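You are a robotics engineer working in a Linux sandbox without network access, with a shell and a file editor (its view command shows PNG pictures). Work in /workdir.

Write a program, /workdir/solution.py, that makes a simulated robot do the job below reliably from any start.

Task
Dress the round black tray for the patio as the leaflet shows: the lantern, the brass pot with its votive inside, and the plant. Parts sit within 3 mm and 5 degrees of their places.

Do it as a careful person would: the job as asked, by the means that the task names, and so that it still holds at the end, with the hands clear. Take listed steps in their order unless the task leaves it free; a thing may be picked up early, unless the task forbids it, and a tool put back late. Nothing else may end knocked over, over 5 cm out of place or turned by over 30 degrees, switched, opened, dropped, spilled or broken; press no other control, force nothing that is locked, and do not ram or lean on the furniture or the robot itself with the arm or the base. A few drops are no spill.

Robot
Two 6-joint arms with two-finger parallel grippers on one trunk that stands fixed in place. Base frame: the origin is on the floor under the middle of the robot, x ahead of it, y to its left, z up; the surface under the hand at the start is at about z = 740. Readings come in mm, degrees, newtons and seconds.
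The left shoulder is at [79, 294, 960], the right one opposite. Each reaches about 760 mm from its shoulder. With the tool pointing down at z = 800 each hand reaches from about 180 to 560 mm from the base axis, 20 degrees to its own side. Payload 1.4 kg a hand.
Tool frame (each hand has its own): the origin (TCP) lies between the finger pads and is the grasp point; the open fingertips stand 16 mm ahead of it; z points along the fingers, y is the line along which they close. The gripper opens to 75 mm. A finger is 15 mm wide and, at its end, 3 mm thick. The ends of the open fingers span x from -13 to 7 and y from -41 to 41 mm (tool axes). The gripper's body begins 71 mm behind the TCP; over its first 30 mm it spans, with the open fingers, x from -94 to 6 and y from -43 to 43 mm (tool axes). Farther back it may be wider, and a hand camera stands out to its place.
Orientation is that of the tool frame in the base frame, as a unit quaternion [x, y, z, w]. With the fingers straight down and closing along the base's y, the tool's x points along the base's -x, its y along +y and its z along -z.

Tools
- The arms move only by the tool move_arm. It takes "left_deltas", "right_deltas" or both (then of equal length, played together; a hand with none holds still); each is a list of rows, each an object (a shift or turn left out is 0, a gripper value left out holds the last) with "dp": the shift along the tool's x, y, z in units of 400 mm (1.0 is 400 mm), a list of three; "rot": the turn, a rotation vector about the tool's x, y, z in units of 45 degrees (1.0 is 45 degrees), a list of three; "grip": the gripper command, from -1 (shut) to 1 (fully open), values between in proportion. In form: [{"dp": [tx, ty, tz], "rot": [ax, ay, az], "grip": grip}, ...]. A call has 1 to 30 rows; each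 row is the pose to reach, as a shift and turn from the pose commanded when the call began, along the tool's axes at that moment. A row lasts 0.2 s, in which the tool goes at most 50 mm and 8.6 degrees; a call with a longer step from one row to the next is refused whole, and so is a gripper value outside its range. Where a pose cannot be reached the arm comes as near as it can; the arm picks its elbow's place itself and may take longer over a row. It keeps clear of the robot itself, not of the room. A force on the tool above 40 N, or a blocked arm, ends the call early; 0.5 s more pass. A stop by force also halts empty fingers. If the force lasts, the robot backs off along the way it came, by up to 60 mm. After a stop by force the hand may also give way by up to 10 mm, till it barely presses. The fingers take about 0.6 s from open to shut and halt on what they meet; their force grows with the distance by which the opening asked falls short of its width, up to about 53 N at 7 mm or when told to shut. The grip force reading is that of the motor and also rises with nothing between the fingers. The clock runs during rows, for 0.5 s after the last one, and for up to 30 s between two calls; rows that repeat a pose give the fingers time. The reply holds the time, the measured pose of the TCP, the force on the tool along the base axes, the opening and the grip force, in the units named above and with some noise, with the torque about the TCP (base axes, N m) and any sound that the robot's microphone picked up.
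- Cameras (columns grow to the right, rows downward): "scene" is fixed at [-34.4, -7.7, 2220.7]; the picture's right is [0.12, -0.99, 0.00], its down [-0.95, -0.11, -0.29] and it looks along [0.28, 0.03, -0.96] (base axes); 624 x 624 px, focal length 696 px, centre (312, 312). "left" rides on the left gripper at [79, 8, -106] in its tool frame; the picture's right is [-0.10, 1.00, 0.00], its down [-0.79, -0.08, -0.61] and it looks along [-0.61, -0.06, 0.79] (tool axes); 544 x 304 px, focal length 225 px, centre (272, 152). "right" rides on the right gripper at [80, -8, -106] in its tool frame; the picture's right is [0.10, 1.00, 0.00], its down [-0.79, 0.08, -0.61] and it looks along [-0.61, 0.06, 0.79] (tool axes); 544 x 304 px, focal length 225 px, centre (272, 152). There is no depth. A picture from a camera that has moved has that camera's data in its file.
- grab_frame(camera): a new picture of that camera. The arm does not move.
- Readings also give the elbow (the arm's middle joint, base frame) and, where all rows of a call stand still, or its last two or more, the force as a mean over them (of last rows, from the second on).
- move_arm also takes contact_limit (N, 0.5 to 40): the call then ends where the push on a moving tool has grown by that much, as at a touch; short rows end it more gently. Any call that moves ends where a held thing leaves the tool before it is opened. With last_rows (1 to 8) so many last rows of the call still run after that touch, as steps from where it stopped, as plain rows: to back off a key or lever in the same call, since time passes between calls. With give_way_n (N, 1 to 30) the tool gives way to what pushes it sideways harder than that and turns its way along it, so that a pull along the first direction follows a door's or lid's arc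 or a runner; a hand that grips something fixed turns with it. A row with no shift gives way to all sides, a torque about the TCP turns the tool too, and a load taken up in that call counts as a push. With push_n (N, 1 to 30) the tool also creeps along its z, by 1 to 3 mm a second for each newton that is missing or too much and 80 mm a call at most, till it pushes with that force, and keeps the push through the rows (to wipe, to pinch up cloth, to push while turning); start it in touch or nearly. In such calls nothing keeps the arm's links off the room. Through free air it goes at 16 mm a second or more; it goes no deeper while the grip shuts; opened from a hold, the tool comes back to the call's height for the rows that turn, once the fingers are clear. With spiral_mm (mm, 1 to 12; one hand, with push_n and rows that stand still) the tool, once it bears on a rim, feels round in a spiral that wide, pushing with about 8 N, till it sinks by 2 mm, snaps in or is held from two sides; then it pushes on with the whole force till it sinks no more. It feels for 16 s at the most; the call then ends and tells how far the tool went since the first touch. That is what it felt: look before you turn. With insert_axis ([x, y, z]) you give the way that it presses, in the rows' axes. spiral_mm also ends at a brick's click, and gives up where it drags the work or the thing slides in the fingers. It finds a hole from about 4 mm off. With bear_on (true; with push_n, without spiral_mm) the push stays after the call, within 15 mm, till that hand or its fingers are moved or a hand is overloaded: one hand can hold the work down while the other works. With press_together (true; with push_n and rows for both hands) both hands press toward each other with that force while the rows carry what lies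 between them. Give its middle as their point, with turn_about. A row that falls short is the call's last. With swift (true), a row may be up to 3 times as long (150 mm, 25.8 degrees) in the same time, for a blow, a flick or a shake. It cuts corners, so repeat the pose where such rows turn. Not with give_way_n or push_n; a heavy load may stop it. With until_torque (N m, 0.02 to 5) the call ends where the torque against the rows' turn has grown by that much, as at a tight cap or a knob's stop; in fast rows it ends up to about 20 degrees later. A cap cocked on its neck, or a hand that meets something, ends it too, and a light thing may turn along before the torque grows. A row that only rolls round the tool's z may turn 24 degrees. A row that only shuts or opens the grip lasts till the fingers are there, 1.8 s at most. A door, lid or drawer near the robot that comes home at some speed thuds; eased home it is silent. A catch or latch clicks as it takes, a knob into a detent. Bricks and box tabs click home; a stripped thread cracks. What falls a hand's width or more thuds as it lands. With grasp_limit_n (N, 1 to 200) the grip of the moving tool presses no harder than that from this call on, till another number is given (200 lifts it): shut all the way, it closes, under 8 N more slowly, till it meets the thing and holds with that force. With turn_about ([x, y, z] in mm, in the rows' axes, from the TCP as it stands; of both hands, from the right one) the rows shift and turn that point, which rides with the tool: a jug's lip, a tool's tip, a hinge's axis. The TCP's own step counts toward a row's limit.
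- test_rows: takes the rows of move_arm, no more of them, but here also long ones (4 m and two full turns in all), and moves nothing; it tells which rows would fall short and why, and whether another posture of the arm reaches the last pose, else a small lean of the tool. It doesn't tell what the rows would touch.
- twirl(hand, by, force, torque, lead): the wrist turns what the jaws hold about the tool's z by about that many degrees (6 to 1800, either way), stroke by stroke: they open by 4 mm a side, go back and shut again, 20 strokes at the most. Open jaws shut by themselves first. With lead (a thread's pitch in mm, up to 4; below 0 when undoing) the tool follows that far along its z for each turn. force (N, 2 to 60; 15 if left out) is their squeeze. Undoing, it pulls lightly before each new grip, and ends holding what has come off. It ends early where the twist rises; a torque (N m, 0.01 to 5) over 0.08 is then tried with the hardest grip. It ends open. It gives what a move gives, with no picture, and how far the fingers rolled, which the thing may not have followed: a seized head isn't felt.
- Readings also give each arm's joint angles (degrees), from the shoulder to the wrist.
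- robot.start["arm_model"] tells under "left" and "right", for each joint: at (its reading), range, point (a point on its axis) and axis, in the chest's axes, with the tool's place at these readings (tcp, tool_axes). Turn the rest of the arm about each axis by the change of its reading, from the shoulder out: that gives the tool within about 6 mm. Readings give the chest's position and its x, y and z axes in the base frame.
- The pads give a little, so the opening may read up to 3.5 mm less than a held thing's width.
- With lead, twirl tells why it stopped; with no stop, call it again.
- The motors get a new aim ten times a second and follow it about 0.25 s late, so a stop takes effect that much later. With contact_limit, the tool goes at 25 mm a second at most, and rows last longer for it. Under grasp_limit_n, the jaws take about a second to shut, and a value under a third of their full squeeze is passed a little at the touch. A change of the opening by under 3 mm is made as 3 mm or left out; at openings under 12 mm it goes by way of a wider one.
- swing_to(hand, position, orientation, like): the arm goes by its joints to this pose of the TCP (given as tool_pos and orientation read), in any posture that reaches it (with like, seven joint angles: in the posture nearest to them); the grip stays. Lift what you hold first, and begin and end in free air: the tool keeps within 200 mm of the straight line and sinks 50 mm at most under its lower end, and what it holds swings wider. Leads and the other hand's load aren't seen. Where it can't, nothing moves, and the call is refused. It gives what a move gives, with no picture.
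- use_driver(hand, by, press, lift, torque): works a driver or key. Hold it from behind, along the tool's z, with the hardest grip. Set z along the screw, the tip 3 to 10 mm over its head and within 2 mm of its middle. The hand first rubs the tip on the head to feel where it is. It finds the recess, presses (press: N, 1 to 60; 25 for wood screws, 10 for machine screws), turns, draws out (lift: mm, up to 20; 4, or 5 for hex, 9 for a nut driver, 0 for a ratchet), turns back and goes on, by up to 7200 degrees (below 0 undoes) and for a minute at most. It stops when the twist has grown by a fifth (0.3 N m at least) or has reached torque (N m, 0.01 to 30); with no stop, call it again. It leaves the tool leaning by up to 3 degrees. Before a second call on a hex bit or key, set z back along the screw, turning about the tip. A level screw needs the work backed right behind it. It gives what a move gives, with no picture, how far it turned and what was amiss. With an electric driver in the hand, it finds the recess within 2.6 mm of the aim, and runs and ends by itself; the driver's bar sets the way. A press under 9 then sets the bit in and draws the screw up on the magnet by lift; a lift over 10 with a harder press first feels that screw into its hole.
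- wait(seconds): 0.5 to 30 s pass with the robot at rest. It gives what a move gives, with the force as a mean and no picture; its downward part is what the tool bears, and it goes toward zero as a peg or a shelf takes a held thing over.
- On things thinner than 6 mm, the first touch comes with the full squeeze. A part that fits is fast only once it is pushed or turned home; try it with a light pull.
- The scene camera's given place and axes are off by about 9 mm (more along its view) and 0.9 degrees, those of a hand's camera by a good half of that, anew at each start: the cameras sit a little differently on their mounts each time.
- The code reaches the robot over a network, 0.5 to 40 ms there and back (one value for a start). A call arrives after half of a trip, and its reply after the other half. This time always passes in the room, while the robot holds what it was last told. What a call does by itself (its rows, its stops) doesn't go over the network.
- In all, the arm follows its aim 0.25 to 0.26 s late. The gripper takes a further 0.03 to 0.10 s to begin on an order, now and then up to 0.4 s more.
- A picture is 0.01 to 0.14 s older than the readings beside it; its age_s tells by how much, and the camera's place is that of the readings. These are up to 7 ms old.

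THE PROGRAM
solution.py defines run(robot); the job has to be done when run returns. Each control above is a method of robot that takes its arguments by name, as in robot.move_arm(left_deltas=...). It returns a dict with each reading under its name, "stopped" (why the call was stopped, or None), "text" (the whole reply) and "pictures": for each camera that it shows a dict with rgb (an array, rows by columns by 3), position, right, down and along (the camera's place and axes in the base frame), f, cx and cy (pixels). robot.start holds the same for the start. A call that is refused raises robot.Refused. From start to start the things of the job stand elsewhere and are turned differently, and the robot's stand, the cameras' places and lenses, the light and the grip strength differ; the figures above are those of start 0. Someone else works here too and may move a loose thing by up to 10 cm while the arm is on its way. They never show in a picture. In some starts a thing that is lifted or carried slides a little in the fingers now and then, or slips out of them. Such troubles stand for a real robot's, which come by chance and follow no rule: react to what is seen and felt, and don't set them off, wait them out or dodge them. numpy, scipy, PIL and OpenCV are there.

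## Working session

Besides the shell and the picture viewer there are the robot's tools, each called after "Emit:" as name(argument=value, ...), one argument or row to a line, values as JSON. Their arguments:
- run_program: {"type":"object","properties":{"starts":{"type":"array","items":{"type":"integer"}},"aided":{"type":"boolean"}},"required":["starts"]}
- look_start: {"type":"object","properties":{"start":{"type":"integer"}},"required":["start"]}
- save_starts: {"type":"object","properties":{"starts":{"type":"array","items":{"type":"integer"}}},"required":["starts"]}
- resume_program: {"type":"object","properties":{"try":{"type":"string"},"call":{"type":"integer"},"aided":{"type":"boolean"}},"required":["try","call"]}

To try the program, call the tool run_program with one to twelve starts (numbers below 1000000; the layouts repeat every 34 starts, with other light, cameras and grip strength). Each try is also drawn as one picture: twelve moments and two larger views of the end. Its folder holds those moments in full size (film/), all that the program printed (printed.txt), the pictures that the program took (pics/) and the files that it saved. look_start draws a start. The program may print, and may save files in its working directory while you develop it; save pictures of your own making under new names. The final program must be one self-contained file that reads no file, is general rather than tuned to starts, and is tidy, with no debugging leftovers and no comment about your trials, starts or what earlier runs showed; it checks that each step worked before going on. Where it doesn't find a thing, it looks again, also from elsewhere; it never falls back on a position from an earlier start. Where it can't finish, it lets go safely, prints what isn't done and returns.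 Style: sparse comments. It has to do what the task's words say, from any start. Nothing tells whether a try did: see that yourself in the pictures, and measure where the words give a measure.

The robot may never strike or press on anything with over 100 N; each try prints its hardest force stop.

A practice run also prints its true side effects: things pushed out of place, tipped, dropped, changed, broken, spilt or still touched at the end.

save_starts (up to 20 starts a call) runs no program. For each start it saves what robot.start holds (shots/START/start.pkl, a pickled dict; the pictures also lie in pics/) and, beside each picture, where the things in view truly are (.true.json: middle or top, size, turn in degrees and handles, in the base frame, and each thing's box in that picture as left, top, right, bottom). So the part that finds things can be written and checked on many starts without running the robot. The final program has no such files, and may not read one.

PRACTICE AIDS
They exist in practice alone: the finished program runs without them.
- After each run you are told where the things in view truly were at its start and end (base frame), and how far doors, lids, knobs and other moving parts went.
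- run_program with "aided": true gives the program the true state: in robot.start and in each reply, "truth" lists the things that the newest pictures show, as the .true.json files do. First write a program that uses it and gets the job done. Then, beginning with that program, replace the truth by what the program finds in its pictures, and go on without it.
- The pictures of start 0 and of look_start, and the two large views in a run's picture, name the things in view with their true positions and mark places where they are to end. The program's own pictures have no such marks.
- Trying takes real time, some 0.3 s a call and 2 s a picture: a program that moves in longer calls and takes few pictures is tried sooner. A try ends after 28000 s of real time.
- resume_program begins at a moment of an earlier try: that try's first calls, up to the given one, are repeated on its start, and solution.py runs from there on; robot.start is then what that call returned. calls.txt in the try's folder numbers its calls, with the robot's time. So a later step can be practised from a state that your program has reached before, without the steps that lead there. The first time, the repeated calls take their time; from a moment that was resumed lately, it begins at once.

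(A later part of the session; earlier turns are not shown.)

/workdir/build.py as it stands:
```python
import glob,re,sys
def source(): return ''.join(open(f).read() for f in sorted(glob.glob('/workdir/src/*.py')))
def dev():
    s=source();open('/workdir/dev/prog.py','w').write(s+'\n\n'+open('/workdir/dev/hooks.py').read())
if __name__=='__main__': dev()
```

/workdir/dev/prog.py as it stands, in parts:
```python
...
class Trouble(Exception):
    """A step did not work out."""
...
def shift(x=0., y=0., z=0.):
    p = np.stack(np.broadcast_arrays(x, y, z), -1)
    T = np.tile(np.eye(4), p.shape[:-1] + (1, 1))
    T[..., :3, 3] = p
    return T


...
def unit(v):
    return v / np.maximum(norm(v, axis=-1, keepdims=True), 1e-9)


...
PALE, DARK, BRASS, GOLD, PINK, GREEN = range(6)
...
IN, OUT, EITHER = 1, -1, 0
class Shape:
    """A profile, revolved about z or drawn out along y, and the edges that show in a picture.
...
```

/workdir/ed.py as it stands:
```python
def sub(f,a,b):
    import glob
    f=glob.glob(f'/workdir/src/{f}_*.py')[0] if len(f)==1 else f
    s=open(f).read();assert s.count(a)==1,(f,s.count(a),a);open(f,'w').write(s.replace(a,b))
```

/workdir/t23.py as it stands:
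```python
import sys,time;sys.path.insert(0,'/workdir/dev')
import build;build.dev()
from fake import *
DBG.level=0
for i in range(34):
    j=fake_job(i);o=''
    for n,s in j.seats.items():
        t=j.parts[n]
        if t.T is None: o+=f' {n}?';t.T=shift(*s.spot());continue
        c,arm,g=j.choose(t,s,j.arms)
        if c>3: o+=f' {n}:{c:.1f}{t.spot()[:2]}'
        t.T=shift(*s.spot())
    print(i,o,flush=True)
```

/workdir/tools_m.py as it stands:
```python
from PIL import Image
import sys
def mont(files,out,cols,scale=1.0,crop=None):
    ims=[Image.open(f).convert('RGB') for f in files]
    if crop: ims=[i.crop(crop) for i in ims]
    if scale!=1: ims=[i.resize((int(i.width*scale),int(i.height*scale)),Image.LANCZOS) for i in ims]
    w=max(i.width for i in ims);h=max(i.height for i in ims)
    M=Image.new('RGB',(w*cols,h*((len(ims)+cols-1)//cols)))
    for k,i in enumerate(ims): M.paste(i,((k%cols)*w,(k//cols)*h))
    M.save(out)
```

View /workdir/runs/017_start0/film.png

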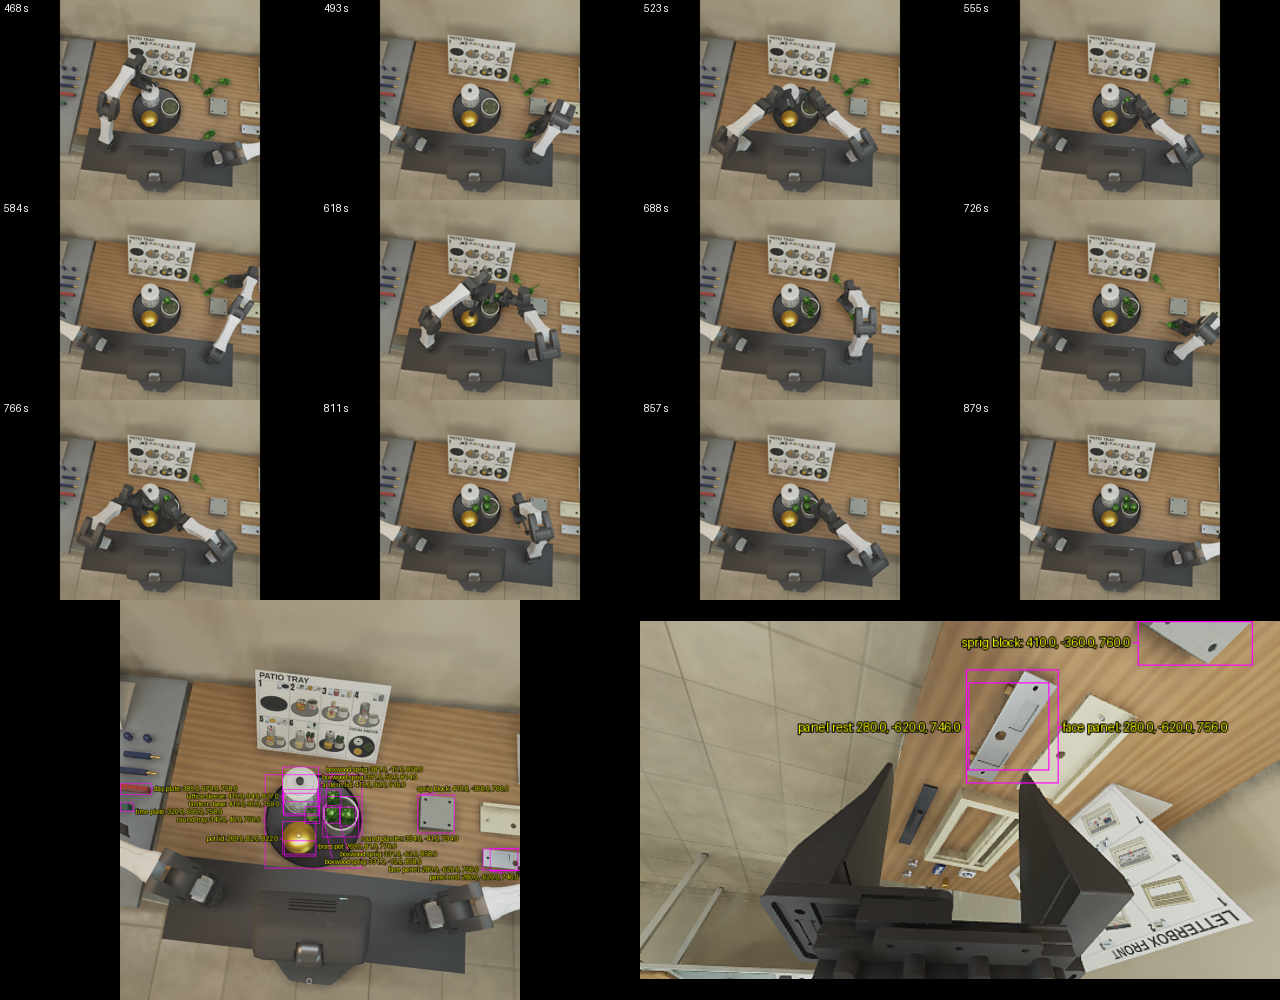

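```bash
cd /workdir; cp -r src tmp/src_before_control; python - <<'EOF'
from ed import sub
# shapes: silhouettes of votive/candle of either polarity
sub('b',"walls: radius and height at both ends, tint. lines","walls: radius and height at both ends, tint, side. lines")
sub('b',"for r0, z0, r1, z1, tint in self.walls:","for r0, z0, r1, z1, tint, polarity in self.walls:")
sub('b',"side * unit(ends[1] - ends[0]), tint, IN)","side * unit(ends[1] - ends[0]), tint, polarity)")
sub('b',"[(23, 6, 23, 76, PALE)]","[(23, 6, 23, 76, PALE, IN)]")
sub('b',"[(54, 5, 54, 145, PALE)]","[(54, 5, 54, 145, PALE, IN)]")
sub('b',"[(20, 4, 20, 40, PINK)]","[(20, 4, 20, 40, PINK, IN)]")
sub('b',"walls=[(3.5, 5, 3.5, 55, GREEN)]","walls=[(3.5, 5, 3.5, 55, GREEN, IN)]")
sub('c',"""            self.reply = self.job.robot.move_arm(**{self.name + '_deltas': rows}, **limits)
""","""            try:
                self.reply = self.job.robot.move_arm(**{self.name + '_deltas': rows}, **limits)
            except self.job.robot.Refused as refusal:
                raise Trouble(f'a move of the {self.name} arm was refused') from refusal
""")
sub('c',"        self.held = None\n","        self.held = self.hold = None\n")
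sub('e',"SLAB = Shape([(-160, 0), (160, 0), (160, 75), (-160, 75)], depth=1040), shift(z=822)","SLAB = Shape([(-152, 0), (152, 0), (152, 68), (-152, 68)], depth=1040), shift(z=829)")
sub('g',"np.array([-15, 0, 8, 16, 24, 32, 40, 48])","np.array([-35, -25, -15, 0, 8, 16, 24, 32, 40, 48])")
EOF
python build.py; time python t23.py; grep -E "look|moved" runs/012_start0/log.txt | cut -c1-170 | head -90
```

```text
0  lantern base:3.4[237. 296.]
1  votive:3.0[427. 396.]
2 
3  votive:6.6[649. 435.]
4 
5 
6 
7  votive:5.6[661. 447.]
8  votive:4.0[553. 561.]
9 
10 
11  lantern base:3.3[237. 196.]
12  candle:4.7[638. 525.]
13  votive:4.9[599. 519.]
14 
15 
16 
17 
18 
19  lantern base:3.5[227. 402.]
20 
21  votive:5.5[663. 330.]
22  votive:5.2[538. 335.]
23 
24 
25 
26 
27 
28  votive:3.1[409. 339.]
29  lantern base:3.9[224. 245.]
30  lantern base:inf[212. 311.]
31 
32 
33 
[85] look 1 left lane:285/87 tray:70/61 pott:78/99 slee:105/90 vote:44/93 cane:20/100
[87] look 2 left lane:350/67 tray:20/95 vote:63/79
[89] look 3 left lane:349/2 tray:19/100 vote:55/78
[92] look 4 left tray:135/100 leat:33/91 land:50/82 pott:21/100 plar:88/93 vote:53/83
[94] look 5 left tray:29/100 leat:39/95 land:88/86 slee:95/94 vote:37/73 cane:40/100
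[96] look 6 left lane:293/87 tray:24/100 leat:28/96 slee:60/93 vote:41/83 cane:32/100
[99] look 7 left lane:352/81 leat:27/100 land:161/81 slee:33/94 vote:97/90
[101] look 8 left lane:351/73 land:144/86 leat:22/100 slee:28/93 vote:105/81
[104] look 9 left lane:304/63 land:152/81 leat:17/100 vote:110/76
[106] look 10 left lane:304/70 land:165/82 leat:21/100 slee:21/100 vote:105/83
[109] look 11 left tray:35/66 lane:300/72 leat:34/68 pott:26/77 plar:143/98 sprg:14/93 sprg:14/79
[111] look 12 left tray:50/70 lane:304/72 leat:24/96 pott:30/40 plar:125/100 sprg:14/79
[113] look 13 left tray:50/68 lane:304/74 leat:20/100 pott:26/42 plar:71/100 sprg:14/79
[115] look 14 left tray:51/55 lane:304/73 pott:26/54 leat:18/100 plar:46/96 sprg:14/71
[118] look 15 left lane:346/73 tray:68/68 leat:29/79 pott:16/100 plar:145/98
[120] look 16 left vote:90/91 tray:89/89 leat:37/78 lane:230/87 slee:133/87
[122] look 17 left vote:111/100 tray:75/76 leat:25/72 slee:95/77 lane:228/88
[124] moved tray 0.6 0.82 [ 6.44  0.6  -0.12  0.28 -0.27 -0.34]
[124] look 18 left vote:126/98 tray:51/82 leat:24/79 slee:70/89 lane:228/80
[127] look 19 left vote:101/84 tray:54/78 leat:26/85 slee:59/83 lane:228/76
[129] look 20 left vote:93/92 tray:78/63 leat:29/83 slee:67/91 lane:240/80
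[131] moved votive 0.24 0.64 [-0.15 -2.1   5.62 -0.85  1.41  0.04]
[131] moved tray 0.35 0.94 [-4.43  2.9   2.18  0.16 -0.71  1.72]
[131] look 21 left pott:253/93 vote:96/64 tray:130/94 leat:19/100 lane:177/92 potd:28/57 sprg:16/81
[133] look 22 left pott:253/98 vote:94/32 tray:123/77 leat:17/100 lane:147/79 potd:25/64 sprg:16/69
[135] look 23 left pott:242/96 vote:94/26 tray:123/73 leat:16/100 lane:145/88 potd:25/60 sprg:16/81
[137] look 24 left pott:204/94 vote:71/37 tray:123/72 leat:16/100 lane:145/79 potd:24/58 sprg:16/62
[140] look 25 left vote:102/60 tray:117/86 pott:267/96 leat:15/100 lane:129/82 potd:27/67 sprg:16/69
[142] look 26 left cane:53/100 leat:45/73 tray:23/100 lane:68/94 pott:15/100
[144] look 27 left cane:86/100 leat:42/90
[146] look 28 left cane:100/100 leat:38/89
[149] look 29 left cane:85/71 leat:34/85
[151] look 30 left cane:84/73 leat:38/89
[153] look 31 left lane:187/89 cane:83/57 tray:57/88 leat:39/92 pott:25/100 plar:265/91 blok:97/79
[155] look 32 left lane:201/75 cane:84/65 tray:54/85 leat:34/94 pott:53/100 plar:241/92 blok:98/80
[157] look 33 left lane:199/80 cane:84/60 tray:51/76 leat:31/100 pott:62/100 plar:224/95 blok:98/79
[159] look 34 left lane:231/71 cane:49/39 tray:44/75 leat:28/100 pott:61/98 plar:199/96 blok:50/62
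[162] look 35 left cane:69/86 tray:66/85 leat:52/94 lane:169/73 pott:16/100 plar:268/90 blok:97/77
[164] look 36 left slee:197/100 tray:65/95 lane:87/86 cane:28/82
[166] look 37 left slee:289/96 tray:39/82 leat:51/100 lane:41/78
[168] look 38 left slee:295/93 tray:36/83 leat:48/100 lane:34/91
[171] look 39 left slee:248/94 tray:32/84 leat:60/100 lane:24/79
[173] look 40 left slee:249/95 tray:38/74 leat:60/98 lane:33/94
[176] look 41 left slee:248/80 tray:28/100 leat:14/100 plar:248/93 blok:94/93 potd:40/78 sprg:18/78 sprg:14/79
[178] look 42 left slee:248/71 tray:35/74 pott:23/100 plar:292/91 blok:98/96 potd:31/65
[180] look 43 left lane:14/100 slee:249/75 tray:36/64 pott:42/100 plar:294/91 blok:98/93 potd:31/65
[182] look 44 left lane:17/100 slee:241/81 tray:38/66 pott:50/100 plar:303/90 blok:98/95 potd:30/53
[185] look 45 left slee:289/89 tray:33/82 leat:29/72 plar:281/92 cane:21/90 blok:97/97 potd:37/62
[188] look 46 right potd:96/93 blok:140/79 sprg:20/95 sprg:20/100
[190] look 47 right potd:130/77 blok:104/83
[192] look 48 right potd:134/78 blok:95/86
[195] look 49 right potd:132/83 blok:89/85
[197] look 50 right potd:132/86 blok:95/85
[200] look 51 right pott:68/100 potd:130/71 tray:41/95 leat:21/67 plar:183/79 lane:23/100 slee:179/74 land:85/81
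[202] look 52 right pott:68/100 potd:131/84 tray:40/95 leat:18/72 plar:165/85 lane:30/97 slee:185/71 land:82/87
[204] look 53 right potd:131/88 tray:49/100 plar:167/84 lane:33/94 slee:135/66 land:80/89
[206] look 54 right potd:131/89 tray:54/94 plar:162/85 lane:34/100 slee:107/68 land:80/88
[209] look 55 right potd:130/85 tray:68/97 plar:175/81 lane:38/100 slee:158/80 land:83/86
[213] look 56 left land:106/92 tray:25/68 leat:35/100
[215] look 57 left land:166/79
[217] look 58 left land:177/81
[220] look 59 left land:173/76
[222] look 60 left land:175/69
[225] look 61 left land:173/75 tray:67/99 leat:29/100 potd:63/71 plar:22/100
[227] look 62 left land:173/77 tray:70/100 leat:28/100 potd:64/77 plar:18/100
[229] look 63 left land:173/77 tray:70/99 leat:28/100 potd:66/76 plar:15/100 pott:14/0
[231] look 64 left land:173/76 tray:70/100 leat:28/100 potd:68/74 pott:15/0
[234] look 65 left land:170/80 tray:81/99 leat:27/100 potd:67/76 plar:36/100
real	1m3.300s
user	1m3.291s
sys	0m0.112s
```

```bash
cd /workdir; cat t21.py; python - <<'EOF'
from tools_m import mont
mont([f'runs/012_start0/v{k:03d}.jpg' for k in (18,22,24,33)],'tmp/m.png',2,.75)
EOF
```

```text
import sys,time,collections;sys.path.insert(0,'/workdir/dev')
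import build;build.dev()
from fake import *
for i,n in ((29,'lantern lid'),(30,'lantern base')):
    j=fake_job(i)
    for m,s in j.seats.items():
        if m==n: break
        j.parts[m].T=shift(*s.spot())
    t=j.parts[n];arm=j.left;h=HOLDS[n]
    for g,_ in h.grasps[:5]:
        tools=t.pose()@AROUND@g;o=[]
        for T in tools:
            q=arm.solve(j.backed(T,np.array([0,h.depth+25])[:,None]))
            if within(q,2*RAD).all():
                ar=carry(shift(z=-797)@chain(arm.shoulder,q)[0],hand_dots(OPEN));r=arm.balls(q,75)[1];d=(GUARD.distance(ar)-np.maximum(r[9:],6.5))
                o.append((round(q[0,5]/RAD),round(d.min()),int(d.min(0).argmin()),round(j.clearance(arm,q,h.opening,[t],TABLE,True).min())))
        print(n,round(np.arcsin(-g[2,0])/RAD),o)
```

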